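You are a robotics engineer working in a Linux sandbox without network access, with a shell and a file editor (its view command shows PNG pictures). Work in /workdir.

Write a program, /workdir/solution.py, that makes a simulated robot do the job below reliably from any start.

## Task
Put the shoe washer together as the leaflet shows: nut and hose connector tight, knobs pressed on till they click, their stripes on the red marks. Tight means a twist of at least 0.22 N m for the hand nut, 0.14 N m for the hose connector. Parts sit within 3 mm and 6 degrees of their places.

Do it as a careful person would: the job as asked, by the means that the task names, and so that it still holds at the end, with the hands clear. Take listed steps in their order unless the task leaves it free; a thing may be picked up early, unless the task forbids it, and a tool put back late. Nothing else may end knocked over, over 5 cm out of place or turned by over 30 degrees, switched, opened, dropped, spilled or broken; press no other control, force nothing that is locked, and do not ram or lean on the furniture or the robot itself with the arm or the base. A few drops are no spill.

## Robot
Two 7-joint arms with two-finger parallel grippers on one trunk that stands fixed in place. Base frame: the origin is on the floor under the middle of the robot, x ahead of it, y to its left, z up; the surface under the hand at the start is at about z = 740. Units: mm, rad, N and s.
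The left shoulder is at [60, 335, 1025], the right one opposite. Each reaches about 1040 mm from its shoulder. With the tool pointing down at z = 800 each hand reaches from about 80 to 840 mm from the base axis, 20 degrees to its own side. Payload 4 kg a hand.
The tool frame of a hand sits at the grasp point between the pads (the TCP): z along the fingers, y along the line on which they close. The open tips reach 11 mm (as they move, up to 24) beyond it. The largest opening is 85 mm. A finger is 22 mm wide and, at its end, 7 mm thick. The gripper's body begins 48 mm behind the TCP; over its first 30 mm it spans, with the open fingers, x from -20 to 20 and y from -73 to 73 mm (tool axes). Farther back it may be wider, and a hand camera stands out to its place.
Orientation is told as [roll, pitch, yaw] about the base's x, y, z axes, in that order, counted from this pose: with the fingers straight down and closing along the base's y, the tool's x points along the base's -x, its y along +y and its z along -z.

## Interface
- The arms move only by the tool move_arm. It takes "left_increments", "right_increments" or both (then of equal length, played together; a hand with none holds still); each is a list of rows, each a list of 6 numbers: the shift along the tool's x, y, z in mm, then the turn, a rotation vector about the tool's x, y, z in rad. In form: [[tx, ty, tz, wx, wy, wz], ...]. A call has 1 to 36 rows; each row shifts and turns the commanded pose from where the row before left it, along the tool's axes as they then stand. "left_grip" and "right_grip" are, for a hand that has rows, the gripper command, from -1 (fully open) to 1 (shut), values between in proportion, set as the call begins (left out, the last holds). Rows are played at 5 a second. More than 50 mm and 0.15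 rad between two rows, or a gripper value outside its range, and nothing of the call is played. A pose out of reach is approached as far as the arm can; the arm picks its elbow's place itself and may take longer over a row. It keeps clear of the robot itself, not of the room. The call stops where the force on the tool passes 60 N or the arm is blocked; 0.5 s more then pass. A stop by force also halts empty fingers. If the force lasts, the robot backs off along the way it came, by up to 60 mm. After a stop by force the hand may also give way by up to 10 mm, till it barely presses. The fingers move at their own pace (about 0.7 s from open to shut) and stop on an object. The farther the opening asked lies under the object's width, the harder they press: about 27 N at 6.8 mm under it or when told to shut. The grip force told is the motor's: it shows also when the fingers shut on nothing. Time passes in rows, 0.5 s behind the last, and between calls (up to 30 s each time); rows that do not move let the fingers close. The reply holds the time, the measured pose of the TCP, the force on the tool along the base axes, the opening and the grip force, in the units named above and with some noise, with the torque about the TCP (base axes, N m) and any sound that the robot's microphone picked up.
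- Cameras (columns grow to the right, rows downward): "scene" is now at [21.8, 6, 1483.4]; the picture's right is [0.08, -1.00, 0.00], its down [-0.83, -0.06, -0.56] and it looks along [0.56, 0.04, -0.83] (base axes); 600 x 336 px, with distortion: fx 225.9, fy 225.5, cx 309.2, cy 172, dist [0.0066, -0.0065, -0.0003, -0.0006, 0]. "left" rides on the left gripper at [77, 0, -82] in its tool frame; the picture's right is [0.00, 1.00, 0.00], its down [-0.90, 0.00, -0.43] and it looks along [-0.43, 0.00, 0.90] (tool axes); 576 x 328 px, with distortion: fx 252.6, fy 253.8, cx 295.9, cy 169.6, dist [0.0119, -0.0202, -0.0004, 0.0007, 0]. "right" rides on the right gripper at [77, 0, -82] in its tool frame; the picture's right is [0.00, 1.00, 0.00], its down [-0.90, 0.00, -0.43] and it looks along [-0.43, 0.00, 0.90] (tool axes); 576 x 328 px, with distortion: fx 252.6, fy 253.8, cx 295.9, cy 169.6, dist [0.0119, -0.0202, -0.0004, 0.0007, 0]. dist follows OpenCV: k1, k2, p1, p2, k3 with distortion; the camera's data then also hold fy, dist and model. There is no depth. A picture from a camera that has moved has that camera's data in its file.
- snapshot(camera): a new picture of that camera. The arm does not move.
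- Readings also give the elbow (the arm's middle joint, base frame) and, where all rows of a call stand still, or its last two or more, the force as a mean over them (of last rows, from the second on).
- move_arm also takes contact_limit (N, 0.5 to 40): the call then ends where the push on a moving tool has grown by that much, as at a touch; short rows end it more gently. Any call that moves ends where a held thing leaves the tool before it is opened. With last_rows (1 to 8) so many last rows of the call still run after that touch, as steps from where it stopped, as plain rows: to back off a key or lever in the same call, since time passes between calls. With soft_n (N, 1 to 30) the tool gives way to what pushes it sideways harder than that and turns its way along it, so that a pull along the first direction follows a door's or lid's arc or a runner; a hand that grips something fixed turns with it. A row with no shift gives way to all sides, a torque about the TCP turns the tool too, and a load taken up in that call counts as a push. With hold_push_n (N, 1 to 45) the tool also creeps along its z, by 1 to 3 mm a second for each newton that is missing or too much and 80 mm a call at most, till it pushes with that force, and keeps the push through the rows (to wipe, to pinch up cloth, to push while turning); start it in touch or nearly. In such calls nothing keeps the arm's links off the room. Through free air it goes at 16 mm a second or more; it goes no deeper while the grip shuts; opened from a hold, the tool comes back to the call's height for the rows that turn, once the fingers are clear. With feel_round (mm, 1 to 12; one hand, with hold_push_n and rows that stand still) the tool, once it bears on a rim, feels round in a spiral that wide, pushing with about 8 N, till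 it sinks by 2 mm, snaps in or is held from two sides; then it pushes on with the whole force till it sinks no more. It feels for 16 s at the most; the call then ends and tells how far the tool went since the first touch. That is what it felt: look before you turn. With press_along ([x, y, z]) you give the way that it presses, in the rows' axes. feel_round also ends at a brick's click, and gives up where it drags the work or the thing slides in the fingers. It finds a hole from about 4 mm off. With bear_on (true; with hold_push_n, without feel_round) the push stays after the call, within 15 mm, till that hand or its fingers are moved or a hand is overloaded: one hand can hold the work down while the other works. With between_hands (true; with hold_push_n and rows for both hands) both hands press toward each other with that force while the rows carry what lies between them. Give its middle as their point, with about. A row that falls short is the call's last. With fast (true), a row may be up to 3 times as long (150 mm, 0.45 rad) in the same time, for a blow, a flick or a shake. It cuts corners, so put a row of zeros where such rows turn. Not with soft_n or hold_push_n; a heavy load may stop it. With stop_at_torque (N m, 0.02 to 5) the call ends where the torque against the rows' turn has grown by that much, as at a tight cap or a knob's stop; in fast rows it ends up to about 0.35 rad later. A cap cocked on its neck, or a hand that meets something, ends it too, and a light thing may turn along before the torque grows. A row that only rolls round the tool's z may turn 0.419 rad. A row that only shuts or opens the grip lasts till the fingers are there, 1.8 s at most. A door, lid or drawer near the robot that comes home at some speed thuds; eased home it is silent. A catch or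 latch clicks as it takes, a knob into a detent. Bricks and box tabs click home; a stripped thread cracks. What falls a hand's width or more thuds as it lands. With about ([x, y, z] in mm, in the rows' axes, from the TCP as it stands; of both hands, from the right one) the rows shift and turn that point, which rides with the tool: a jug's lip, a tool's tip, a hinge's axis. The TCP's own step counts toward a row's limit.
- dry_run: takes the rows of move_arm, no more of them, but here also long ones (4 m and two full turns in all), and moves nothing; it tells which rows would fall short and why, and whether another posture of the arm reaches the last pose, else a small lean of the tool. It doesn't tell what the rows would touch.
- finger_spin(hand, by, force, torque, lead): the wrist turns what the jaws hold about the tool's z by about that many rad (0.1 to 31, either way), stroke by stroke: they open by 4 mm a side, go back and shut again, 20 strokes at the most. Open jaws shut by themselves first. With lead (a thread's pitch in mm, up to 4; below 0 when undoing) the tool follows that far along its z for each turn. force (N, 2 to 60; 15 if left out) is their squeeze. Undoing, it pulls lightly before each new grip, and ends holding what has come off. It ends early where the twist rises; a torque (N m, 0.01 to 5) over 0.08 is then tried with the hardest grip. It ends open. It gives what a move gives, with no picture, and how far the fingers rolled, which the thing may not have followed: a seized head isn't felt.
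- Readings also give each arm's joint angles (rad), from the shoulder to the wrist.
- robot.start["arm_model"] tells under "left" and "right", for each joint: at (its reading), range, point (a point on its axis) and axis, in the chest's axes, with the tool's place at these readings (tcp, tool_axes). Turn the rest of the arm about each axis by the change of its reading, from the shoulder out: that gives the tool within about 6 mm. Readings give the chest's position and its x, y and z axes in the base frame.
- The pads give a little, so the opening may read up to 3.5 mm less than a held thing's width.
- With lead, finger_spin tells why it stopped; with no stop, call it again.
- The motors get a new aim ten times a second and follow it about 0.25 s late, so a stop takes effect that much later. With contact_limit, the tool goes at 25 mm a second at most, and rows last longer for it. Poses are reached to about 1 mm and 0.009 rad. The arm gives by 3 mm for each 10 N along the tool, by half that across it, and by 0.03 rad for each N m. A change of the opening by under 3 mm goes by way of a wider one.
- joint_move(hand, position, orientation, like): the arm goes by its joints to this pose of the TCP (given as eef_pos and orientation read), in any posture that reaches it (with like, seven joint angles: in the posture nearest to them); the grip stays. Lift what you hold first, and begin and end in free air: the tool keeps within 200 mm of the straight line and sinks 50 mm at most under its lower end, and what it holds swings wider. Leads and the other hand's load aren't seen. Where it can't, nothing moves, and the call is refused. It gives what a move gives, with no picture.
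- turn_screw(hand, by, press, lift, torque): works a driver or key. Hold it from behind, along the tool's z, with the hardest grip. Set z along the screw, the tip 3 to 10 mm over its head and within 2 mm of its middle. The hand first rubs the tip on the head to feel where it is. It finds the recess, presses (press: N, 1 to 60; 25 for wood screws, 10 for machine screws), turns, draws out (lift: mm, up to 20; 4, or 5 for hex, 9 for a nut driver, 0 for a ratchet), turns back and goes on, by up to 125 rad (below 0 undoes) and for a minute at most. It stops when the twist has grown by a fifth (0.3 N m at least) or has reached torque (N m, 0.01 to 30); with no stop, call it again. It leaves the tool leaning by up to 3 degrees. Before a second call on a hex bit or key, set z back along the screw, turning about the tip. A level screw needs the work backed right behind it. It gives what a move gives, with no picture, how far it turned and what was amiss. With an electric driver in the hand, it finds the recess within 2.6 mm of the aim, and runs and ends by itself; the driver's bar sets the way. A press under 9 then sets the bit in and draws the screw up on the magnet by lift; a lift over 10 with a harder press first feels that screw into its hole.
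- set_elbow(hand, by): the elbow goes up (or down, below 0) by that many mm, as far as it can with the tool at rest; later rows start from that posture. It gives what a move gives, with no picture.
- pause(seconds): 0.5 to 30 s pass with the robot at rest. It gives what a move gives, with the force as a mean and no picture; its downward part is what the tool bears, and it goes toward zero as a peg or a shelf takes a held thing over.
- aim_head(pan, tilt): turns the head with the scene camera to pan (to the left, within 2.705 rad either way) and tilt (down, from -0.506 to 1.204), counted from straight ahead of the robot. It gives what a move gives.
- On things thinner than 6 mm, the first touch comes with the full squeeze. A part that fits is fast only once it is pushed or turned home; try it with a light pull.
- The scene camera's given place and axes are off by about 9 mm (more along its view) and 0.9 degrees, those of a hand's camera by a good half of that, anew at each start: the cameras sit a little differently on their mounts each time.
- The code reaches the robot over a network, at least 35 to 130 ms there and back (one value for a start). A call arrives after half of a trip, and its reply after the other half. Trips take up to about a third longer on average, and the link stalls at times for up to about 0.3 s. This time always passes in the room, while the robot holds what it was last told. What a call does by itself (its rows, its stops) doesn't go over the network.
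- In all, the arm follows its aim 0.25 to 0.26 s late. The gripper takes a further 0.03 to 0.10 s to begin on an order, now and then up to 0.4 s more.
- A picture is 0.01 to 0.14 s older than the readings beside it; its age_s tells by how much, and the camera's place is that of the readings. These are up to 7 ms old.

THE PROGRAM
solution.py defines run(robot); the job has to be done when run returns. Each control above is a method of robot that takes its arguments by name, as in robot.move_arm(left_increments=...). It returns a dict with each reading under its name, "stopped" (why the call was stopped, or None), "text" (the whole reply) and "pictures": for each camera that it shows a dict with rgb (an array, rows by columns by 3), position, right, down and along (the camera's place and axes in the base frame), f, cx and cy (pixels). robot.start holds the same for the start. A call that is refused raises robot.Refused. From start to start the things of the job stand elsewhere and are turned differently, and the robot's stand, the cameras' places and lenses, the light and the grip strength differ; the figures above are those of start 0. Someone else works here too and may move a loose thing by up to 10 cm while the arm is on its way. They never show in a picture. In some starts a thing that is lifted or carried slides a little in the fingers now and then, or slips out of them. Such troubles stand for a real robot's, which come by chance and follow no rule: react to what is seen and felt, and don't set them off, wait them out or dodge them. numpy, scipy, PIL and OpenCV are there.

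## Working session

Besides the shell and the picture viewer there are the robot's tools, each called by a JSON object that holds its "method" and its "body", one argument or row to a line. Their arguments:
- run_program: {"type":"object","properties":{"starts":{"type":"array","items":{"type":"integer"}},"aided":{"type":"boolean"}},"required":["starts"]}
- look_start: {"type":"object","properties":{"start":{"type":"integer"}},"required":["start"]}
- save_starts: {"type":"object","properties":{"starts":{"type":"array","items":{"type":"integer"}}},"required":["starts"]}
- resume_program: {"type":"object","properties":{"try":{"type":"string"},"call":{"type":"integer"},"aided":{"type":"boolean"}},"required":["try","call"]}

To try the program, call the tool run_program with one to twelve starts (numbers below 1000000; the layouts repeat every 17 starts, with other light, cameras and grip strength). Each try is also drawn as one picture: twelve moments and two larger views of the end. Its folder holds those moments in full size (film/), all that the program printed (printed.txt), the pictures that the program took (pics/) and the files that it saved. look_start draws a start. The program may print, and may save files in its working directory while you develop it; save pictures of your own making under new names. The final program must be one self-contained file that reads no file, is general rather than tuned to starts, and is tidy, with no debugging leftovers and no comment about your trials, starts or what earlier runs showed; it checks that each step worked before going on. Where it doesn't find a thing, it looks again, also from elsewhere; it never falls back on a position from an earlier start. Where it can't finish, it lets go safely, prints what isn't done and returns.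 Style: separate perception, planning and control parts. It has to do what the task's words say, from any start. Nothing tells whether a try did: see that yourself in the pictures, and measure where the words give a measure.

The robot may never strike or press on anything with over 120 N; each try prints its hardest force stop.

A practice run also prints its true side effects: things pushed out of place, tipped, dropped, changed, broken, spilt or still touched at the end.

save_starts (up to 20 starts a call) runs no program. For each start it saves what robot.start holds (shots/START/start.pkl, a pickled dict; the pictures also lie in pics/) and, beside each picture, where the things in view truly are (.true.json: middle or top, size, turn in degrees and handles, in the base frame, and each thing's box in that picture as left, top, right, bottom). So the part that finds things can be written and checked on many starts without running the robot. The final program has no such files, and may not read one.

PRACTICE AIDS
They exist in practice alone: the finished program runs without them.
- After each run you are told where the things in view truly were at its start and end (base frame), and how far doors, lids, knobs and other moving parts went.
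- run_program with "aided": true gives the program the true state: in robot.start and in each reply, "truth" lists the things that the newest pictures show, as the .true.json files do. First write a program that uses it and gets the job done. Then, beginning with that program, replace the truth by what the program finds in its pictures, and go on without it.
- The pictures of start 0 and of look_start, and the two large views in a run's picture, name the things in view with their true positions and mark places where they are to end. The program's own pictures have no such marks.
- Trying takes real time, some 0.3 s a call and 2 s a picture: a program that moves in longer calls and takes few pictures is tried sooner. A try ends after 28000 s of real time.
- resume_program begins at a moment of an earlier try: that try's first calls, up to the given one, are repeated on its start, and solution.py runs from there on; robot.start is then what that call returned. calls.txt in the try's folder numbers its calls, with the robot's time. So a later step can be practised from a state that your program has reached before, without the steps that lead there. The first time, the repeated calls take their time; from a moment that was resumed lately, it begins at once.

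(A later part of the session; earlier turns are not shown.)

```bash
cd /workdir; grep -v -E "washer  share|found |dry run|HEARD" runs/014_start9/printed.txt | sed -n '40,175p' | cut -c1-215 | sed 's/ r[0-9]* c[0-9]*//'
```

```text
t394 p41 plan hand nut @[619.3, 279.5, 765.9] yaw 55.1 lean 180 side=left cost=0.51 slant=0.00 opening=64.00 seat=[0.00 0.00 216.00] way=screw
t394 p42 confirm hand nut @[618.8, 279.3, 740.0] yaw 7.5 lean 0 share=0.91 overlap=0.90 views=1.00 moved=[-0.50 -0.11 0.00 0.00 -0.00 -2.56]
t401 p42 grip  blocked=False opening=42.20 width=42 F=[-0.10 0.20 0.10] M=[-0.03 0.02 0.03] off=[-0.09 -0.17 0.32 -0.00 0.11 0.24]
t410 p43 held hand nut  share=0.81 slip=[-0.00 -0.15 0.19 -0.10 1.01 -0.42] doubt=[0.05 0.09 0.13 0.23 0.29 0.41] slant=0.32 drop=0.00 w=42.20
t415 p43 lower  to=0 at=7.29 touched=True F=[-0.20 -0.50 0.20] M=[0.03 -0.01 0.02] off=[0.25 0.31 7.29 0.07 -0.05 -0.06]
t416 p43 thread  low=-2.40 high=1.80 height=7.29
t420 p43 stroke  resisted=False angle=-2.40 height=6.81 z=6.79 F=[0.40 -3.00 -2.40] M=[-0.04 -0.06 0.00] w=42.20
t434 p43 stroke  resisted=False angle=-2.40 height=6.03 z=6.19 F=[0.60 -0.60 -1.40] M=[-0.01 -0.03 -0.04] w=42.20
t449 p43 stroke  resisted=False angle=-2.40 height=5.25 z=6.49 F=[0.90 -2.20 -0.20] M=[-0.04 -0.17 -0.01] w=42.10
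t462 p43 stroke  resisted=False angle=-2.40 height=4.47 z=6.09 F=[-0.80 -3.30 -0.60] M=[0.09 -0.31 0.04] w=41.90
t475 p43 stroke  resisted=False angle=-2.40 height=3.69 z=6.39 F=[-2.40 0.80 0.00] M=[-0.10 -0.51 0.00] w=42.00
t489 p43 stroke  resisted=False angle=-2.40 height=2.91 z=6.49 F=[-0.30 -0.60 0.60] M=[0.00 0.02 0.01] w=42.00
t502 p43 stroke  resisted=False angle=-2.40 height=2.12 z=5.89 F=[-1.80 -0.40 -0.30] M=[-0.02 -0.28 -0.01] w=42.00
t516 p43 stroke  resisted=False angle=-2.40 height=1.34 z=6.79 F=[-0.80 -1.20 -0.30] M=[0.00 -0.26 -0.05] w=42.00
t530 p43 stroke  resisted=False angle=-2.40 height=0.56 z=6.49 F=[-1.10 0.60 -1.40] M=[-0.12 -0.26 0.00] w=42.20
t544 p43 stroke  resisted=True angle=-2.13 height=0 z=6.19 F=[-0.40 -1.30 0.00] M=[-0.06 -0.02 -0.11] w=41.80
t545 p43 tighten  angle=-2.25 height=0 twists=[0.14] F=[-3.50 -0.60 8.30]
t546 p43 tighten  angle=-2.37 height=0 twists=[0.17] F=[-3.60 -1.60 8.30]
t547 p43 tighten  angle=-2.42 height=0 twists=[0.14] F=[-4.10 -1.30 9.50]
t548 p43 tighten  angle=-2.54 height=0 twists=[0.27] F=[-3.20 -1.40 10.30]
t557 p43 stroke  resisted=True angle=1.37 height=0 z=-0.21 F=[1.40 -0.50 0.60] M=[0.04 0.02 -0.28] w=42.20
t558 p43 tighten  angle=1.25 height=0 twists=[0.16] F=[0.00 -1.20 0.80]
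t562 p43 tighten  angle=1.20 height=0 twists=[0.46 0.39 0.12 0.02] F=[0.39 -0.68 0.78]
t565 p43 tighten  angle=1.08 height=0 twists=[0.57 0.33 0.17 0.09] F=[-0.38 -0.21 0.49]
t568 p43 tighten  angle=0.96 height=0 twists=[0.56 0.11 0.14] F=[0.03 -0.31 0.90]
t571 p43 tighten  angle=0.84 height=0 twists=[0.46 0.14 0.71 0.13] F=[0.04 -0.11 -0.03]
t574 p44 seated hand nut  share=0.88 overlap=0.81 views=1.00 error=[-0.42 -0.54 -2.48 4.46]
t586 p44 plan wall brush @[555.2, -473.4, 916.8] yaw 34.2 lean 180 side=right cost=0.30 slant=0.00 opening=45.00 seat=[91.25 91.25 84.00] way=rail
t586 p45 confirm wall brush @[561.3, -468.7, 740.0] yaw 126.8 lean 0 share=0.85 overlap=0.80 views=1.00 moved=[0.47 0.51 -0.00 0.00 -0.00 2.61]
t595 p45 grip  blocked=False opening=23.10 width=23.00 F=[-0.01 -0.15 0.22] M=[-0.05 -0.01 -0.01] off=[0.14 0.02 0.30 0.11 -0.11 0.29]
t604 p46 held wall brush  share=0.91 slip=[0.01 -0.06 3.33 -0.19 -0.49 -1.42] doubt=[0.05 0.17 0.17 0.09 0.12 0.78] slant=0.21 drop=0.00 w=23.10
t611 p46 lower  to=133.60 at=134.17 touched=False F=[-0.17 -0.13 -0.66] M=[0.01 0.02 0.01] off=[-1.37 -8.25 134.17 -0.01 0.08 -11.97]
t613 p46 laid  F=[-0.04 0.29 -0.44] M=[-0.01 -0.01 -0.01]
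t615 p46 lower  to=123.60 at=123.45 touched=False F=[-0.83 -0.23 -0.76] M=[-0.04 0.11 0.02] off=[-0.51 1.94 123.45 0.15 -0.21 -0.23]
t617 p46 lower  to=98.60 at=98.76 touched=False F=[-1.07 -2.08 -0.78] M=[-0.35 0.17 0.06] off=[-0.30 0.87 98.76 0.10 0.02 -0.11]
t621 p46 lower  to=133.60 at=133.96 touched=False F=[-0.04 -0.02 -0.56] M=[-0.01 0.00 0.00] off=[0.46 -8.03 133.96 0.10 -0.08 11.80]
t624 p46 laid  F=[1.43 -0.23 -0.37] M=[-0.04 -0.25 0.01]
t625 p46 lower  to=123.60 at=124.00 touched=False F=[1.78 0.12 -0.09] M=[-0.03 -0.32 0.00] off=[0.35 1.34 124.00 -0.18 0.48 0.28]
t627 p46 lower  to=98.60 at=98.64 touched=False F=[0.02 0.06 -0.95] M=[0.01 0.03 0.00] off=[-0.49 1.02 98.64 0.21 0.08 0.29]
t632 p46 lower  to=-3 at=-2.24 touched=False F=[-0.92 -1.12 2.11] M=[0.04 0.00 0.04] off=[-0.57 1.59 -2.24 0.10 0.08 0.29]
t637 p47 seated wall brush  share=0.84 overlap=0.83 views=0.91 error=[0.14 0.63 1.04 0.20]
t649 p47 plan wall brush @[614.1, 204.2, 916.8] yaw 83.3 lean 180 side=left cost=0.30 slant=0.00 opening=45.00 seat=[129.05 0.00 84.00] way=rail
t649 p48 confirm wall brush @[613.1, 195.0, 740.0] yaw -6.6 lean 0 share=0.91 overlap=0.93 views=1.00 moved=[0.11 -1.21 -0.00 0.00 -0.00 0.17]
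t659 p48 grip  blocked=False opening=22.80 width=23.00 F=[0.19 0.12 -0.08] M=[0.02 0.05 -0.02] off=[0.74 -0.43 -0.30 -0.00 -0.11 -0.06]
t662 p48 no way @[360.8, 2.9, 1165.0] yaw 179.9 lean 180 side=left
t662 p48 no way @[360.8, 2.9, 1165.0] yaw 179.9 lean 180 side=left
Trying again: the wall brush didn't go in.
t668 p49 held wall brush  share=0.88 slip=[-0.01 -0.15 0.17 -0.14 -0.03 -0.22] doubt=[0.05 0.11 0.13 0.07 0.06 0.62] slant=0.26 drop=0.00 w=22.80
t675 p49 lower  to=-10 at=-0.00 touched=True F=[-0.40 -0.10 -0.60] M=[-0.02 0.08 -0.05] off=[-0.89 0.81 -0.00 0.25 0.09 -0.36]
t687 p49 plan wall brush @[517.8, 273.6, 916.8] yaw -90.0 lean 180 side=left cost=0.30 slant=0.00 opening=45.00 seat=[91.25 -91.25 84.00] way=rail
t687 p50 confirm wall brush @[517.3, 267.9, 740.0] yaw -1.1 lean 0 share=0.93 overlap=0.86 views=1.00 moved=[-0.51 2.32 0.00 0.00 0.00 -1.11]
t694 p50 grip  blocked=False opening=23.30 width=23.00 F=[-0.21 -0.18 0.08] M=[0.01 -0.07 0.02] off=[-0.64 0.38 0.00 0.11 0.11 -0.04]
t703 p51 held wall brush  share=0.96 slip=[0.02 -0.10 2.97 -0.10 -0.43 0.49] doubt=[0.05 0.16 0.15 0.08 0.11 0.74] slant=0.11 drop=0.00 w=22.80
t710 p51 lower  to=133.60 at=133.71 touched=False F=[0.06 -0.18 -0.92] M=[0.00 -0.04 -0.01] off=[-0.24 -7.51 133.71 0.01 -0.13 -11.91]
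t712 p51 laid  F=[-0.25 0.06 -0.75] M=[0.04 -0.02 0.01]
t714 p51 lower  to=123.60 at=122.92 touched=False F=[0.07 1.02 -0.96] M=[0.16 0.00 0.00] off=[-0.66 1.85 122.92 -0.03 -0.13 0.23]
t716 p51 lower  to=98.60 at=98.09 touched=False F=[-0.83 1.31 -0.07] M=[0.26 0.21 -0.03] off=[-0.98 1.43 98.09 0.20 0.10 0.12]
t724 p51 lower  to=133.60 at=133.89 touched=False F=[-0.27 0.00 -0.50] M=[-0.02 -0.01 0.00] off=[0.19 -7.79 133.89 0.14 0.00 11.97]
t726 p51 laid  F=[-1.17 -1.96 -0.13] M=[-0.33 0.23 -0.02]
t728 p51 lower  to=123.60 at=123.74 touched=False F=[-2.13 -2.48 -0.18] M=[-0.36 0.28 -0.01] off=[0.10 1.83 123.74 -0.15 0.50 0.05]
t730 p51 lower  to=98.60 at=98.76 touched=False F=[-1.63 0.28 -0.58] M=[0.11 0.25 -0.02] off=[0.10 1.48 98.76 0.37 -0.18 -0.05]
t735 p51 lower  to=-3 at=-1.72 touched=False F=[-3.60 0.83 1.79] M=[0.08 0.26 0.00] off=[0.48 1.26 -1.72 0.26 -0.13 -0.05]
t740 p52 seated wall brush  share=0.78 overlap=0.83 views=0.88 error=[0.05 0.47 0.96 -0.09]
t744 p52 plan wall brush @[401.2, 511.5, 916.8] yaw -11.4 lean 180 side=left cost=0.30 slant=0.00 opening=45.00 seat=[129.05 0.00 84.00] way=rail
t744 p53 confirm wall brush @[409.0, 509.7, 740.0] yaw 78.6 lean 0 share=0.92 overlap=0.91 views=1.00 moved=[-0.25 0.12 0.00 0.00 -0.00 0.00]
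t752 p53 grip  blocked=False opening=22.70 width=23.00 F=[-0.07 -0.03 0.22] M=[0.00 -0.01 0.03] off=[0.27 0.04 -0.10 -0.00 0.00 -0.43]
t762 p54 held wall brush  share=0.93 slip=[-1.10 -0.12 2.42 0.03 0.14 0.99] doubt=[0.49 0.18 0.58 0.09 0.22 0.73] slant=0.31 drop=0.00 w=22.70
t769 p54 lower  to=133.60 at=134.18 touched=False F=[-0.04 -0.05 -1.04] M=[0.00 -0.01 -0.02] off=[0.44 -7.89 134.18 0.01 -0.25 -11.97]
t771 p54 laid  F=[-0.21 0.26 -0.57] M=[0.03 0.01 0.01]
t773 p54 lower  to=123.60 at=124.48 touched=False F=[0.02 0.17 -0.70] M=[0.01 -0.03 -0.01] off=[0.05 1.56 124.48 -0.02 -0.14 -0.16]
t775 p54 lower  to=98.60 at=98.37 touched=False F=[-0.04 -0.15 -0.28] M=[0.03 0.04 0.00] off=[0.35 0.54 98.37 0.03 -0.14 -0.16]
t780 p54 lower  to=-3 at=-1.53 touched=False F=[-1.10 -0.04 3.20] M=[0.05 0.04 -0.04] off=[0.64 1.25 -1.53 0.03 -0.14 -0.16]
t785 p55 seated wall brush  share=0.94 overlap=0.83 views=0.87 error=[-0.06 0.34 0.88 0.49]
t790 p55 plan wall brush @[548.0, 539.4, 919.0] yaw 47.1 lean 166 side=left cost=1.00 slant=14.00 opening=38.00 seat=[-91.25 -91.25 84.00] way=rail
t790 p56 confirm wall brush @[556.0, 538.0, 740.0] yaw 49.7 lean 0 share=0.89 overlap=0.89 views=1.00 moved=[0.41 1.32 0.00 0.00 -0.00 2.59]
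t797 p56 grip  blocked=False opening=16.10 width=16.00 F=[-0.15 0.21 -0.01] M=[0.01 0.00 0.01] off=[-0.67 -0.30 -0.05 0.10 -0.02 -0.40]
t807 p57 held wall brush  share=0.85 slip=[-0.44 -0.43 1.66 0.01 -2.35 -1.11] doubt=[0.05 0.21 0.25 0.07 0.25 0.68] slant=14.21 drop=0.00 w=16.10
t810 p57 lower  to=133.60 at=134.04 touched=False F=[0.03 0.25 -0.33] M=[0.03 -0.01 -0.04] off=[-1.24 -7.01 134.04 0.10 -0.01 -12.28]
t812 p57 laid  F=[-2.36 -2.14 0.20] M=[-0.32 0.33 -0.05]
t814 p57 lower  to=123.60 at=130.14 touched=True F=[-1.00 -0.40 1.70] M=[-0.02 0.13 -0.01] off=[-1.01 -3.22 130.14 -1.06 -0.14 -0.42]
t821 p57 lower  to=133.60 at=134.05 touched=False F=[0.11 0.05 -0.37] M=[0.06 0.04 -0.02] off=[-0.59 -9.62 134.05 -0.02 0.06 11.85]
t824 p57 laid  F=[-2.16 -1.98 0.23] M=[-0.34 0.40 -0.06]
t825 p57 lower  to=123.60 at=130.47 touched=True F=[-0.90 -0.10 0.40] M=[-0.06 0.06 0.00] off=[2.35 -3.39 130.47 -1.27 0.03 -0.26]
t833 p57 lower  to=132.10 at=131.95 touched=False F=[0.08 -0.20 -0.62] M=[0.01 -0.01 0.00] off=[1.11 -8.35 131.95 0.08 -0.12 -12.17]
t835 p57 laid  F=[-2.74 -1.96 1.54] M=[-0.32 0.46 -0.10]
t836 p57 lower  to=123.60 at=131.32 touched=True F=[-0.10 0.00 0.10] M=[0.00 0.06 0.01] off=[-2.01 -2.09 131.32 -0.90 -0.26 -0.55]
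t843 p57 lower  to=135.10 at=135.07 touched=False F=[-0.31 0.19 -0.78] M=[0.01 0.03 0.02] off=[-1.08 -10.09 135.07 -0.13 0.05 11.94]
t846 p57 laid  F=[-0.54 0.12 2.41] M=[0.01 0.03 0.00]
t847 p57 lower  to=123.60 at=135.77 touched=True F=[-1.00 1.50 1.80] M=[-0.01 -0.01 0.00] off=[2.99 3.06 135.77 0.09 -0.34 -0.03]
t849 p58 held wall brush  share=0.76 slip=[0.09 -0.06 -0.30 -0.46 1.16 -0.12] doubt=[0.05 0.20 0.25 0.08 0.19 0.62] slant=16.39 drop=0.00 w=16.40
t856 p58 lower  to=133.60 at=133.60 touched=False F=[0.31 -0.09 -0.81] M=[0.00 -0.03 -0.02] off=[-1.39 -9.01 133.60 -0.26 0.07 -11.87]
t859 p58 laid  F=[-1.03 -0.82 -0.73] M=[-0.16 0.21 -0.01]
t860 p58 lower  to=123.60 at=123.49 touched=False F=[-1.69 -1.01 -0.68] M=[-0.11 0.32 0.04] off=[-1.59 -0.15 123.49 -0.26 0.16 -0.30]
t862 p58 lower  to=98.60 at=99.01 touched=False F=[-0.67 0.96 0.15] M=[0.18 0.15 0.04] off=[-1.41 -0.12 99.01 0.24 0.38 -0.28]
t868 p58 lower  to=-3 at=-0.05 touched=True F=[0.72 -0.30 6.68] M=[0.02 0.19 0.05] off=[-1.07 -0.41 -0.05 0.01 0.27 -0.28]
t872 p59 seated wall brush  share=0.95 overlap=0.79 views=0.89 error=[-0.40 0.37 0.50 0.74]
t886 p59 plan wall brush @[629.0, -379.5, 919.0] yaw -119.1 lean 166 side=right cost=1.05 slant=14.00 opening=38.00 seat=[-91.25 91.25 84.00] way=rail
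t886 p60 confirm wall brush @[632.6, -386.9, 740.0] yaw 64.6 lean 0 share=0.90 overlap=0.89 views=1.00 moved=[-0.67 1.35 0.00 -0.00 -0.00 3.70]
t893 p60 grip  blocked=False opening=16.60 width=16.00 F=[0.30 -0.01 0.09] M=[0.04 0.01 -0.02] off=[-0.28 0.04 -0.16 0.08 0.32 0.12]
t906 p61 held wall brush  share=0.77 slip=[-0.14 0.50 0.60 0.26 0.14 -1.14] doubt=[0.05 0.21 0.32 0.08 0.21 0.63] slant=13.81 drop=0.00 w=16.30
t912 p61 lower  to=133.60 at=132.77 touched=False F=[0.11 0.32 -1.07] M=[-0.02 0.00 0.03] off=[-1.17 -7.58 132.77 0.04 0.18 -11.71]
t915 p61 laid  F=[-0.51 0.23 -0.10] M=[0.17 0.18 0.04]
t916 p61 lower  to=123.60 at=123.59 touched=False F=[-1.49 1.03 -0.01] M=[0.17 0.26 0.05] off=[-1.40 0.71 123.59 -0.15 0.08 0.30]
t918 p61 lower  to=98.60 at=98.04 touched=False F=[-0.09 0.44 -0.54] M=[0.06 0.03 0.02] off=[-0.62 0.71 98.04 0.30 0.18 0.13]
t924 p61 lower  to=-3 at=0.45 touched=False F=[-3.28 -0.95 4.99] M=[0.06 0.15 0.03] off=[-0.72 1.03 0.45 0.25 0.24 0.15]
t928 p62 seated wall brush  share=0.75 overlap=0.75 views=0.94 error=[0.56 -0.19 0.17 -1.19]
t936 p62 plan wall brush @[270.4, -384.8, 919.1] yaw -95.1 lean 153 side=right cost=1.41 slant=26.89 opening=45.00 seat=[-129.05 0.00 84.00] way=rail
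t936 p63 confirm wall brush @[268.6, -385.2, 740.0] yaw -9.4 lean 0 share=0.86 overlap=0.85 views=0.99 moved=[-1.20 0.46 -0.00 0.01 0.01 -4.32]
t942 p63 grip  blocked=False opening=23.30 width=23.00 F=[0.01 -0.03 -0.05] M=[-0.04 -0.01 0.01] off=[-0.18 0.76 -0.53 0.16 0.08 0.26]
t960 p64 held wall brush  share=0.96 slip=[0.35 -0.01 0.72 -0.15 -0.97 -0.78] doubt=[0.05 0.13 0.08 0.06 0.11 0.55] slant=26.93 drop=0.00 w=23.30
t966 p64 lower  to=133.60 at=133.27 touched=False F=[0.12 0.34 -0.75] M=[0.01 -0.01 0.04] off=[-0.49 -7.65 133.27 0.06 0.03 -11.88]
t968 p64 laid  F=[-0.07 -1.13 -0.35] M=[-0.19 -0.02 0.01]
t970 p64 lower  to=123.60 at=123.77 touched=False F=[1.50 -0.86 -0.77] M=[-0.14 -0.26 0.01] off=[-0.80 2.42 123.77 0.35 0.13 0.03]
t972 p64 lower  to=98.60 at=98.58 touched=False F=[2.27 -0.16 -0.21] M=[-0.01 -0.35 0.03] off=[-0.08 1.67 98.58 0.52 0.29 0.10]
t976 p64 lower  to=133.60 at=133.87 touched=False F=[0.27 -0.28 -0.38] M=[0.01 0.02 0.02] off=[0.02 -8.80 133.87 0.05 0.04 12.06]
t979 p64 laid  F=[-0.81 1.55 0.54] M=[0.19 0.03 0.03]
t980 p64 lower  to=123.60 at=123.78 touched=False F=[-0.74 1.21 0.45] M=[0.19 0.07 0.01] off=[1.25 1.05 123.78 -0.34 -0.01 0.18]
t982 p64 lower  to=98.60 at=98.47 touched=False F=[0.87 0.18 -0.46] M=[0.01 -0.14 -0.01] off=[1.44 1.00 98.47 0.05 -0.32 0.14]
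t988 p64 lower  to=-3 at=0.27 touched=False F=[0.53 -0.79 3.80] M=[-0.15 -0.11 0.02] off=[0.10 0.50 0.27 0.06 -0.12 0.30]
t992 p65 seated wall brush  share=0.91 overlap=0.98 views=0.69 error=[-0.61 0.19 0.28 -0.39]
t1008 p67 reassess lint filter @[517.3, 425.4, 749.3] yaw -1.0 lean 0 share=0.91 overlap=0.91 moved=[2.09 0.00]
t1014 p67 plan lint filter @[516.4, 429.0, 926.1] yaw 89.0 lean 180 side=left cost=0.33 slant=0.34 opening=45.00 seat=[-0.00 -134.05 84.00] way=rail
t1014 p68 confirm lint filter @[516.6, 425.4, 748.8] yaw -2.0 lean 0 share=0.93 overlap=0.88 views=1.00 moved=[-0.69 0.01 -0.44 -0.01 0.00 -0.98]
t1021 p68 grip  blocked=False opening=23.20 width=23.00 F=[0.05 0.09 0.02] M=[0.00 -0.01 0.00] off=[-0.29 -0.42 0.03 -0.09 0.02 0.18]
t1030 p69 held lint filter  share=0.93 slip=[-0.01 -0.10 0.72 0.31 -0.33 -0.08] doubt=[0.05 0.11 0.13 0.07 0.05 0.64] slant=0.11 drop=0.00 w=23.20
t1036 p69 lower  to=133.60 at=134.19 touched=False F=[-0.03 0.07 -0.54] M=[0.00 -0.03 0.01] off=[0.19 -8.65 134.19 -0.12 0.04 -12.31]
t1039 p69 laid  F=[-0.03 -0.88 -0.69] M=[-0.28 -0.01 -0.05]
t1040 p69 lower  to=123.60 at=124.00 touched=False F=[-0.04 -1.78 -0.72] M=[-0.29 -0.01 -0.04] off=[-1.10 -0.16 124.00 -0.41 -0.08 -0.45]
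t1042 p69 lower  to=98.60 at=98.99 touched=False F=[-0.34 -1.07 -0.53] M=[-0.17 0.01 0.00] off=[0.11 -0.27 98.99 -0.12 -0.08 -0.34]
t1048 p69 lower  to=-3 at=-0.52 touched=True F=[0.70 0.00 0.80] M=[-0.04 -0.03 0.00] off=[-0.19 -0.35 -0.52 0.05 -0.08 -0.34]
t1052 p70 seated lint filter  share=0.94 overlap=0.58 views=0.59 error=[0.19 0.45 0.03 -0.22]
t1066 p70 plan lint filter @[563.5, -194.9, 917.1] yaw 90.3 lean 180 side=right cost=0.91 slant=0.00 opening=38.00 seat=[0.00 134.05 84.00] way=rail
t1066 p71 confirm lint filter @[561.5, -194.9, 740.0] yaw -86.8 lean 0 share=0.85 overlap=0.64 views=1.00 moved=[-0.03 1.18 0.00 -0.00 0.00 2.86]
t1074 p71 grip  blocked=False opening=16.70 width=16.00 F=[-0.02 0.12 -0.26] M=[0.00 -0.01 0.00] off=[0.76 -0.24 -0.72 0.00 0.23 -0.13]
t1084 p72 held lint filter  share=0.75 slip=[0.01 -0.07 0.89 0.21 -0.07 -0.66] doubt=[0.05 0.16 0.17 0.06 0.19 0.58] slant=0.21 drop=0.00 w=16.50
t1090 p72 lower  to=133.60 at=133.82 touched=False F=[0.07 0.06 -0.97] M=[0.01 0.00 0.02] off=[-0.38 -8.42 133.82 -0.17 0.34 -12.03]
```

```bash
cd /workdir; wc -l src/*.py; ls runs | tail -20; cat src/00_head.py src/10_geometry.py src/20_shapes.py
```

```text
    19 src/00_head.py
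   259 src/10_geometry.py
   224 src/20_shapes.py
   256 src/30_vision.py
   435 src/40_finding.py
   125 src/45_scene.py
   191 src/50_paths.py
   241 src/60_grasps.py
    96 src/70_hand.py
   224 src/75_fitting.py
   389 src/80_job.py
  2459 total
010_start3
010_start4
010_start5
010_start6
010_start7
010_start8
010_start9
011_start12
011_start13
011_start14
011_start15
011_start16
012_start0
013_start0
014_start13
014_start15
014_start16
014_start2
014_start6
014_start9
"""Puts the shoe washer together as its leaflet shows.

The file has five parts: geometry, the shapes of the things, perception, planning and control.
Lengths are in mm, angles in rad, and a pose is a 4 x 4 matrix in the base frame.
"""
import itertools
from contextlib import contextmanager
from dataclasses import dataclass, field
from functools import cached_property, lru_cache, partial

import cv2
import numpy as np
from scipy import ndimage
from scipy.optimize import linear_sum_assignment
from scipy.spatial.transform import Rotation

SIDES = ("left", "right")
UP = np.array([0.0, 0.0, 1.0])
deg = np.radians
# ======================================================================================
# Geometry
# ======================================================================================

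def frame(position=(0, 0, 0), rotation=None):
    pose = np.eye(4)
    pose[:3, 3] = position
    if rotation is not None:
        pose[:3, :3] = rotation
    return pose


def shift(x=0.0, y=0.0, z=0.0):
    return frame((x, y, z))


def turn(x=0.0, y=0.0, z=0.0):
    """The pose that turns by the rotation vector (x, y, z)."""
    return frame(rotation=cv2.Rodrigues(np.array([x, y, z], float))[0])


def nudge(step):
    """The pose of a shift and a rotation vector, given as six numbers."""
    return shift(*step[:3]) @ turn(*step[3:6])


def inverse(pose):
    return frame(-pose[:3, :3].T @ pose[:3, 3], pose[:3, :3].T)


def apply(pose, points):
    return np.asarray(points, float) @ pose[:3, :3].T + pose[:3, 3]


def step_between(start, end):
    """Shift and rotation vector from one pose to another, in the axes of the first."""
    delta = inverse(start) @ end
    return np.r_[delta[:3, 3], Rotation.from_matrix(delta[:3, :3]).as_rotvec()]


def gap(first, second):
    """Distance and angle between two poses."""
    step = step_between(first, second)
    return norm(step[:3]), norm(step[3:])


def blend(start, end, share):
    return start @ nudge(step_between(start, end) * share)


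def raised(pose, height):
    return shift(z=height) @ pose


def turned(poses, angle):
    """Poses turned about the upright, each where it is."""
    result = turn(z=angle) @ poses
    result[..., :3, 3] = poses[..., :3, 3]
    return result


def norm(vectors):
    return np.sqrt(dot(vectors, vectors))


def unit(vectors):
    return vectors / np.maximum(norm(vectors), 1e-9)[..., None]


def dot(first, second):
    return np.einsum("...i,...i->...", first, second)


def wrap(angle, period=2 * np.pi):
    return (angle + period / 2) % period - period / 2


def heading(pose):
    return np.arctan2(pose[1, 0], pose[0, 0])


def lean(pose):
    """Angle between a pose's z axis and straight up."""
    return np.arccos(np.clip(pose[2, 2], -1, 1))


def swing(source, target):
    """The least rotation, as a pose, that takes one direction to another."""
    axis = np.cross(source, target)
    return turn(*unit(axis) * np.arctan2(norm(axis), dot(source, target)))


def ramp(values, low, high):
    """0 at `low`, 1 at `high`, and a straight line between."""
    return np.clip((values - low) / (high - low), 0, 1)


def rounded_outline(half_x, half_y, corner):
    count = int(np.ceil(2.2 * np.sqrt(corner))) + 1
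    points = []
    for quarter, signs in enumerate(((1, 1), (-1, 1), (-1, -1), (1, -1))):
        angles = (quarter + np.linspace(0, 1, count)) * np.pi / 2
        middle = np.multiply(signs, (half_x - corner, half_y - corner))
        points += list(middle + corner * np.c_[np.cos(angles), np.sin(angles)])
    points = np.array(points)
    return points[norm(points - np.roll(points, 1, 0)) > 1e-6]


class Prism:
    """A convex outline, drawn out along z from `low` to `high`."""

    def __init__(self, outline, low, high):
        self.outline, self.low, self.high = outline, low, high
        self.sides = np.roll(outline, -1, 0) - outline
        self.outward = unit(np.c_[self.sides[:, 1], -self.sides[:, 0], np.zeros(len(outline))])
        self.normals = np.vstack([self.outward, UP, -UP])
        self.offsets = np.r_[dot(self.outward[:, :2], outline), high, -low]
        self.corners = np.vstack([np.c_[outline, np.full(len(outline), z)] for z in (low, high)])

    def crossing(self, origin, rays):
        """Where rays enter and leave, and the faces they do it through."""
        slope = rays @ self.normals.T
        reach = (self.offsets - self.normals @ origin) / np.where(abs(slope) < 1e-9, 1e-9, slope)
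        entering = np.where(slope <= -1e-9, reach, -np.inf)
        leaving = np.where(slope > -1e-9, reach, np.inf)
        return entering.max(1), leaving.min(1), entering.argmax(1), leaving.argmin(1)

    def rim(self, height, spacing):
        """Points round the outline at a height, and the outline's direction at each."""
        ends = np.cumsum(norm(self.sides))
        count = max(8, int(ends[-1] / spacing))
        along = (np.arange(count) + 0.5) * ends[-1] / count
        side = np.searchsorted(ends, along)
        direction = unit(self.sides[side])
        points = self.outline[side] + self.sides[side] - direction * (ends[side] - along)[:, None]
        return np.c_[points, np.full(count, height)], np.c_[direction, np.zeros(count)]

    def uprights(self, eye, spacing):
        """Points on the upright edges that show from `eye`: sharp corners and the contour."""
        facing = self.offsets[:-2] < self.outward @ eye
        sharp = dot(self.outward, np.roll(self.outward, 1, 0)) < 0.75
        shown = (facing != np.roll(facing, 1)) | (sharp & facing)
        count = max(1, int((self.high - self.low) / spacing))
        heights = self.low + (np.arange(count) + 0.5) * (self.high - self.low) / count
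        points = np.c_[np.repeat(self.outline[shown], count, 0), np.tile(heights, shown.sum())]
        return points, np.tile(UP, (len(points), 1))


class Solid:
    """An upright block with rounded corners, or a regular prism, maybe with a hole from above.

    `hole` is (half x, half y, corner radius, depth).  `edges` names the edges that are crisp
    enough to measure by: t(op), b(ottom), u(pright) and h(ole).
    """

    def __init__(self, colour, half, z, at=(0, 0), corner=0.0, hole=None, spin=0.0, sides=None,
                 edges="tbuh"):
        self.colour, self.half, self.z, self.corner, self.edges = colour, half, z, corner, edges
        self.place = turn(z=spin) @ shift(*at)
        self.hole = hole
        if sides:
            angles = np.arange(sides) * 2 * np.pi / sides
            outline = half[0] * np.c_[np.cos(angles), np.sin(angles)]
        else:
            outline = rounded_outline(*half, corner)
        self.outer = Prism(self._placed(outline), *z)
        self.inner = hole and Prism(self._placed(rounded_outline(*hole[:3])), z[1] - hole[3], z[1] + 1)
        self.middle = apply(self.place, (0, 0, np.mean(z)))
        self.radius = norm(self.outer.corners - self.middle).max()

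    def _placed(self, outline):
        return outline @ self.place[:2, :2].T + self.place[:2, 3]

    def hit(self, origin, rays):
        """Distance along each ray to this solid (inf for a miss) and the normal there."""
        enter, leave, face, _ = self.outer.crossing(origin, rays)
        normals = self.outer.normals[face]
        if self.inner:
            hole_enter, hole_leave, _, hole_face = self.inner.crossing(origin, rays)
            through = (hole_enter <= enter) & (enter < hole_leave)
            enter = np.where(through, hole_leave, enter)
            normals = np.where(through[:, None], -self.inner.normals[hole_face], normals)
        return np.where((enter < leave - 1e-6) & (enter > 0), enter, np.inf), normals

    def distance(self, points):
        """Signed distance of points from this solid."""
        local = abs((points[..., :2] - self.place[:2, 3]) @ self.place[:2, :2])

        def across(half_x, half_y, corner):
            x, y = local[..., 0] - half_x + corner, local[..., 1] - half_y + corner
            return np.hypot(np.maximum(x, 0), np.maximum(y, 0)) + np.minimum(np.maximum(x, y), 0) - corner

        flat = across(*self.half, self.corner)
        if self.hole:
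            floor = self.z[1] - self.hole[3]
            flat = np.maximum(flat, np.minimum(-across(*self.hole[:3]), points[..., 2] - floor))
        tall = abs(points[..., 2] - np.mean(self.z)) - np.ptp(self.z) / 2
        return np.hypot(np.maximum(flat, 0), np.maximum(tall, 0)) + np.minimum(np.maximum(flat, tall), 0)

    def edge_points(self, eye, spacing):
        found = [(np.zeros((0, 3)), np.zeros((0, 3)))]
        if "t" in self.edges:
            found.append(self.outer.rim(self.z[1], spacing))
        if "b" in self.edges:
            found.append(self.outer.rim(self.z[0], spacing))
        if "u" in self.edges:
            found.append(self.outer.uprights(eye, spacing))
        if "h" in self.edges and self.inner:
            found.append(self.inner.rim(self.z[1], spacing))
        return np.vstack([points for points, _ in found]), np.vstack([along for _, along in found])


def cylinder(colour, radius, z, **more):
    return Solid(colour, (radius, radius), z, corner=radius, **more)


def block(colour, x, y, z, **more):
    return Solid(colour, (np.ptp(x) / 2, np.ptp(y) / 2), z, at=(np.mean(x), np.mean(y)), **more)


@lru_cache
def corners_of(solids):
    return np.vstack([solid.outer.corners for solid in solids])


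@dataclass(eq=False)
class Body:
    """Solids that stand somewhere together."""
    solids: tuple
    pose: np.ndarray

    def cast(self, origin, rays):
        """Distance to the first solid that each ray meets, its index (-1: none) and its normal."""
        origin, rays = apply(inverse(self.pose), origin), rays @ self.pose[:3, :3]
        depth, index, normals = np.full(len(rays), np.inf), np.full(len(rays), -1), np.zeros_like(rays)
        for number, solid in enumerate(self.solids):
            offset = solid.middle - origin
            near = np.flatnonzero(offset @ offset - (rays @ offset) ** 2 < solid.radius ** 2)
            if len(near):
                reach, normal = solid.hit(origin, rays[near])
                first = reach < depth[near]
                depth[near[first]], index[near[first]], normals[near[first]] = reach[first], number, normal[first]
        return depth, index, normals @ self.pose[:3, :3].T

    def distance(self, points):
        local = apply(inverse(self.pose), points)
        return np.min([solid.distance(local) for solid in self.solids], axis=0)

    def corners(self):
        return apply(self.pose, corners_of(self.solids))

    @property
    def bounds(self):
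        corners = self.corners()
        return corners.min(0), corners.max(0)


def first_hit(bodies, origin, rays):
    return np.min([np.full(len(rays), np.inf)] + [body.cast(origin, rays)[0] for body in bodies], axis=0)
# ======================================================================================
# The shapes of the things
# ======================================================================================

# The washer's frame lies on the table under the spindle, with x toward the console.
TUB_INSIDE, TUB_OUTSIDE, TUB_FLOOR, TUB_TOP = 151.7, 156.0, 60.0, 234.0
SPINDLE_SEAT, SPINDLE_TOP, STUD_TOP = 64.0, 209.0, 228.0
RAIL_FOOT, RAIL_LIPS, RAIL_TOP = 84.0, 214.7, 220.5
SLOT_FRONT, SLOT_BACK, SLOT_HALF = 140.0, 146.1, 20.6
CONSOLE_TOP, CONSOLE_SEAT, FITTINGS_TOP = 234.0, 235.0, 246.0
SHAFTS, HOLDER, INLET = ((190.0, 100.0), (190.0, 36.0)), (190.0, -33.0), (190.0, -100.0)
RAILS = tuple((number * np.pi / 4, "green" if number % 4 == 2 else "pale") for number in range(8))


def rail_solids(angle, colour):
    def piece(x, y, top):
        return block(colour, x, y, (TUB_FLOOR, top), spin=angle, edges="t")

    return [piece((SLOT_BACK, TUB_INSIDE), (-24, 24), RAIL_TOP),
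            piece((SLOT_FRONT, SLOT_BACK), (SLOT_HALF, 24), RAIL_TOP),
            piece((SLOT_FRONT, SLOT_BACK), (-24, -SLOT_HALF), RAIL_TOP),
            piece((137, SLOT_FRONT), (13.6, 24), RAIL_LIPS),
            piece((137, SLOT_FRONT), (-24, -13.6), RAIL_LIPS),
            piece((120.2, SLOT_BACK), (-23.8, 23.8), RAIL_FOOT)]


WASHER_CORE = (
    cylinder("casing", TUB_OUTSIDE, (0, TUB_TOP), edges="h", hole=(TUB_INSIDE,) * 3 + (TUB_TOP - TUB_FLOOR + 1,)),
    cylinder("casing", 159, (0, 40), edges=""),
    cylinder("pale", TUB_INSIDE, (TUB_FLOOR - 1, TUB_FLOOR), edges=""),
    block("casing", (158, 222), (-130, 130), (0, CONSOLE_TOP - 3), corner=6, edges=""),
    block("white", (158, 222), (-130, 130), (CONSOLE_TOP - 3, CONSOLE_TOP), corner=6, edges=""),
    cylinder("steel", 22, (TUB_FLOOR, SPINDLE_SEAT), edges="t"),
    Solid("steel", (7.5, 7.5), (SPINDLE_SEAT, SPINDLE_TOP), corner=2.5, edges=""),
    cylinder("steel", 4, (SPINDLE_TOP, STUD_TOP), edges=""),
    *(cylinder("steel", 3, (CONSOLE_TOP, FITTINGS_TOP - 2), at=at, edges="") for at in SHAFTS),
    Solid("pale", (21.5, 21.5), (CONSOLE_TOP, FITTINGS_TOP - 0.3), at=HOLDER, corner=8, hole=(19.3, 19.3, 5, 13),
          edges="th"),
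    cylinder("brass", 5.1, (CONSOLE_TOP, FITTINGS_TOP - 0.8), at=INLET, edges="tu"))
WASHER = (
    *WASHER_CORE,
    *(block("red", (x + 17.5, x + 25), (y - 1.2, y + 1.2), (CONSOLE_TOP, CONSOLE_TOP + 0.2), edges="t")
      for x, y in SHAFTS),
    *(solid for rail in RAILS for solid in rail_solids(*rail)))
WASHER_HULL = (
    *WASHER_CORE,
    *(block(colour, (front, TUB_INSIDE), (-24, 24), (TUB_FLOOR, top), spin=angle)
      for angle, colour in RAILS for front, top in ((137, RAIL_TOP), (120, RAIL_FOOT))))

# The furniture.  The table's frame lies on its top, the leaflet's under the lower edge of its sheet.
TABLE_HEIGHT = 740.0
TABLE = (block("table", (-350, 350), (-600, 600), (-30, 0), edges="t"),)
WALL = (block("wall", (345, 445), (-1500, 1500), (0, 1500)),)
RACK = (block("wood", (-151, 151), (-35, 35), (0, 8), edges="t"),
        block("wood", (-146, 146), (-29, 29), (8, 39), edges=""))
SHEET = (block("print", (0, 300), (-210, 210), (-3, 0), edges="t"),)
SHEET_ON_STAND = shift(z=4.7) @ turn(y=-deg(60))
STAND = (block("print", (0, 197), (-210, 210), (0, 5)), block("print", (100, 190), (-170, 170), (5, 165)))


@dataclass(frozen=True, eq=False)
class Kind:
    """A sort of part, in a frame at the middle of its underside as it is fitted."""
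    name: str
    solids: tuple
    patch: float            # radius of the patch of its first solid's colour that it is sought by
    widths: tuple           # where it is gripped: a diameter, or the widths of a block along y and x
    tip_floor: float        # the finger tips stay above this height
    symmetry: int           # how often it is the same in a full turn; 0 for a round part
    grip_at: tuple = (0.0, 0.0)

    @property
    def colour(self):
        return self.solids[0].colour

    @property
    def height(self):
        return max(solid.z[1] for solid in self.solids)

    @property
    def is_long(self):
        return self.height > 100

    @cached_property
    def spheres(self):
        """Middles and radii of balls that stand for the part while it is carried."""
        if self.is_long:
            back = max(solid.outer.outline[:, 1].max() for solid in self.solids)
            return np.array([(x, y, z, 7) for z in np.linspace(7, 140, 8)
                             for x, y in ((-14, back - 6), (14, back - 6), (0, 9 - back))])
        widest = max(self.solids, key=lambda solid: solid.half[0])
        return np.c_[widest.outer.rim(7, 12)[0] * ((1 - 6 / widest.half[0],) * 2 + (1,)),
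                     np.full(len(widest.outer.rim(7, 12)[0]), 7)]


def hub(colour, radius):
    return cylinder(colour, radius, (0, 30), hole=(8.5, 8.5, 0, 30), edges="th")


def ring(colour):
    return Kind(f"{colour} brush ring", (hub(colour, 20.1), cylinder(colour, 43, (2, 15), edges="")),
                43, (40,), 18, 4)


DISC = Kind("wash disc", (hub("grey", 22.1), cylinder("grey", 72, (0, 3.2), edges="t"),
                          *(block("grey", (22, 69), (-1.6, 1.6), (3.2, 10.5), spin=number * np.pi / 2, edges="t")
                            for number in range(4))), 72, (45.5,), 13.5, 4)
RINGS = {colour: ring(colour) for colour in ("black", "orange", "yellow")}
SPACER = Kind("spacer", (cylinder("white", 17, (0, 15.5), hole=(11, 11, 11, 16)),), 17, (34.7,), 3, 0)
NUT = Kind("hand nut", (Solid("red", (21, 21), (0, 18), sides=8), Solid("red", (15, 15), (18, 23), sides=8, edges="")),
           21, (42,), 3.5, 8)
BRUSH = Kind("wall brush", (block("blue", (-11, 11), (0.6, 15.7), (145, 170), corner=1.5),
                            block("blue", (-20, 20), (12, 16), (0, 145)),
                            block("blue", (-11, 11), (4, 12), (0, 145)),
                            block("blue", (-11, 11), (-6, 4), (0, 3), edges=""),
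                            block("bristle", (-10, 10), (-16, 4), (9, 142), edges="")),
             11, (16, 23), 152.5, 1, (0, 8.1))
FILTER = Kind("lint filter", (block("green", (-11, 11), (-4.4, 10.8), (145, 170), corner=1.5),
                              block("green", (-20, 20), (7, 11), (0, 145)),
                              block("green", (-11, 11), (-10.5, 7), (0, 145)),
                              block("mesh", (-9, 9), (-11, -10.5), (6, 139), edges="")),
              11, (16, 23), 152.5, 1, (0, 3.2))
KNOB = Kind("knob", (cylinder("blue", 15.3, (0, 16.6)), block("white", (4.5, 14.5), (-1.25, 1.25), (16.6, 17.6), edges="t")),
            15, (32,), 3, 1)
CUP = Kind("soap cup", (Solid("pink", (18, 18), (0, 35.5), corner=5, hole=(15, 15, 3, 33)),), 19, (36, 36), 17, 4)
CONNECTOR = Kind("hose connector", (cylinder("brass", 14, (0, 13)), cylinder("brass", 7, (13, 33.4), edges="tu"),
                                    cylinder("bore", 4.3, (33.4, 33.5), edges="t")), 14, (28.5,), 2.5, 0)


class Part(Body):
    def __init__(self, kind, pose):
        super().__init__(kind.solids, pose)
        self.kind, self.views = kind, []    # the close views that its pose comes from

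    @property
    def middle(self):
        return apply(self.pose, (0, 0, self.kind.height / 2))


SPINS = 24      # headings that are tried for a round part


@dataclass(frozen=True, eq=False)
class Seat:
    """Where a part belongs on the washer, and how it gets there."""
    kind: Kind
    pose: np.ndarray
    way: str        # slide, screw, rail, click, set, or rest for a place on the table
    mouth: float    # height at which the part's underside first meets the washer
    twist: float = 0.0      # of a thread: the twist to tighten it with, in N m
    lead: float = 0.0       # of a thread: its pitch
    travel: float = 0.0     # of a thread: how far above the seat it takes hold

    @property
    def entry(self):
        """How far above its seat the part is when it first meets the washer."""
        return self.mouth - self.pose[2, 3]

    @property
    def goals(self):
        """The part's poses at the seat, in all the headings that will do."""
        count = {"screw": SPINS, "rest": 1}.get(self.way, self.kind.symmetry or SPINS)
        return np.array([turned(self.pose, 2 * np.pi * number / count) for number in range(count)])


def rail_seats(kind, colour):
    plate = kind.solids[1].middle[1]
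    across = shift((SLOT_FRONT + SLOT_BACK) / 2 - plate, 0, RAIL_FOOT) @ turn(z=-np.pi / 2)
    return [Seat(kind, turn(z=angle) @ across, "rail", TUB_TOP) for angle, rail in RAILS if rail == colour]


def leaflet_steps():
    """The leaflet's steps in their order; the seats of one step may be filled in any order."""
    steps, height = [], SPINDLE_SEAT
    for kind in (DISC, RINGS["black"], SPACER, RINGS["orange"], SPACER, RINGS["yellow"]):
        steps.append([Seat(kind, shift(z=height), "slide", STUD_TOP)])
        height += np.ceil(kind.height)
    return [*steps,
            [Seat(NUT, shift(z=height), "screw", STUD_TOP, twist=0.32, lead=1.25, travel=7.5)],
            rail_seats(BRUSH, "pale"),
            rail_seats(FILTER, "green"),
            [Seat(KNOB, shift(*at, CONSOLE_SEAT), "click", FITTINGS_TOP) for at in SHAFTS],
            [Seat(CUP, shift(*HOLDER, CONSOLE_SEAT), "set", FITTINGS_TOP)],
            [Seat(CONNECTOR, shift(*INLET, CONSOLE_SEAT), "screw", FITTINGS_TOP, twist=0.22, lead=3.0, travel=10.0)]]


# The hand, in the tool's frame.
FULL_OPENING, PAD_HALF = 85.0, 11.0


def finger_base(opening):
    """y and z of the joint that carries a finger; the fingers reach farther as they close."""
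    y = opening / 2 + 7.5
    return y, np.sqrt(57.15 ** 2 - (y - 12.7) ** 2) - 80


def finger_tip(opening):
    return finger_base(opening)[1] + 47.5


@lru_cache
def hand_spheres(opening):
    """Middles and radii of balls that fill the hand and the wrist."""
    (y, z), tip, half = finger_base(opening), finger_tip(opening), opening / 2
    finger = [(x, half + 3.5, tip - 3.5, 3.5) for x in (-7.5, 0, 7.5)]
    finger += [(x, half + 6.5, tip - back, 6.5) for x in (-4.5, 4.5) for back in (11, 21, 31, 41)]
    finger += [(x, *np.add((y, z), share * np.subtract((12.7, -80), (y, z))), 8) for x in (-12, 12) for share in (0, 0.3)]
    finger += [(0, *np.add((y + 10, z - 2), share * np.subtract((57, -76), (y + 10, z - 2))), 14)
               for share in (0, 0.33, 0.67, 1)]
    body = [(x, y, -56, 9) for x in (-12, 12) for y in (-34, -17, 0, 17, 34)] + [(0, y, -82, 24) for y in (-28, 0, 28)]
    body += [(0, 0, -back, 42) for back in (120, 150, 180)] + [(0, 0, -back, 52) for back in (220, 265, 310)]
    body += [(-43, 0, -92, 17), (-43, 0, -110, 17), (80, 0, -98, 24), (55, 0, -113, 15)]
    body += [(58, y, -153, 28) for y in (-25, 0, 25)]
    return np.vstack([finger, np.multiply(finger, (1, -1, 1, 1)), body])


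@lru_cache
def finger_solids(opening):
    """Blocks that cover the fingers as the hand's own camera sees them."""
    (y, z), tip, half = finger_base(opening), finger_tip(opening), opening / 2
    pieces = ((12, (half - 0.5, half + 14), (z, tip + 1)), (15, (half + 2, y + 26), (z - 20, z + 12)),
              (21, (y / 2 - 2, 75), (-82, z + 2)))
    return tuple(block("finger", (-depth, depth), np.multiply(sign, across), along)
                 for sign in (-1, 1) for depth, across, along in pieces)
```

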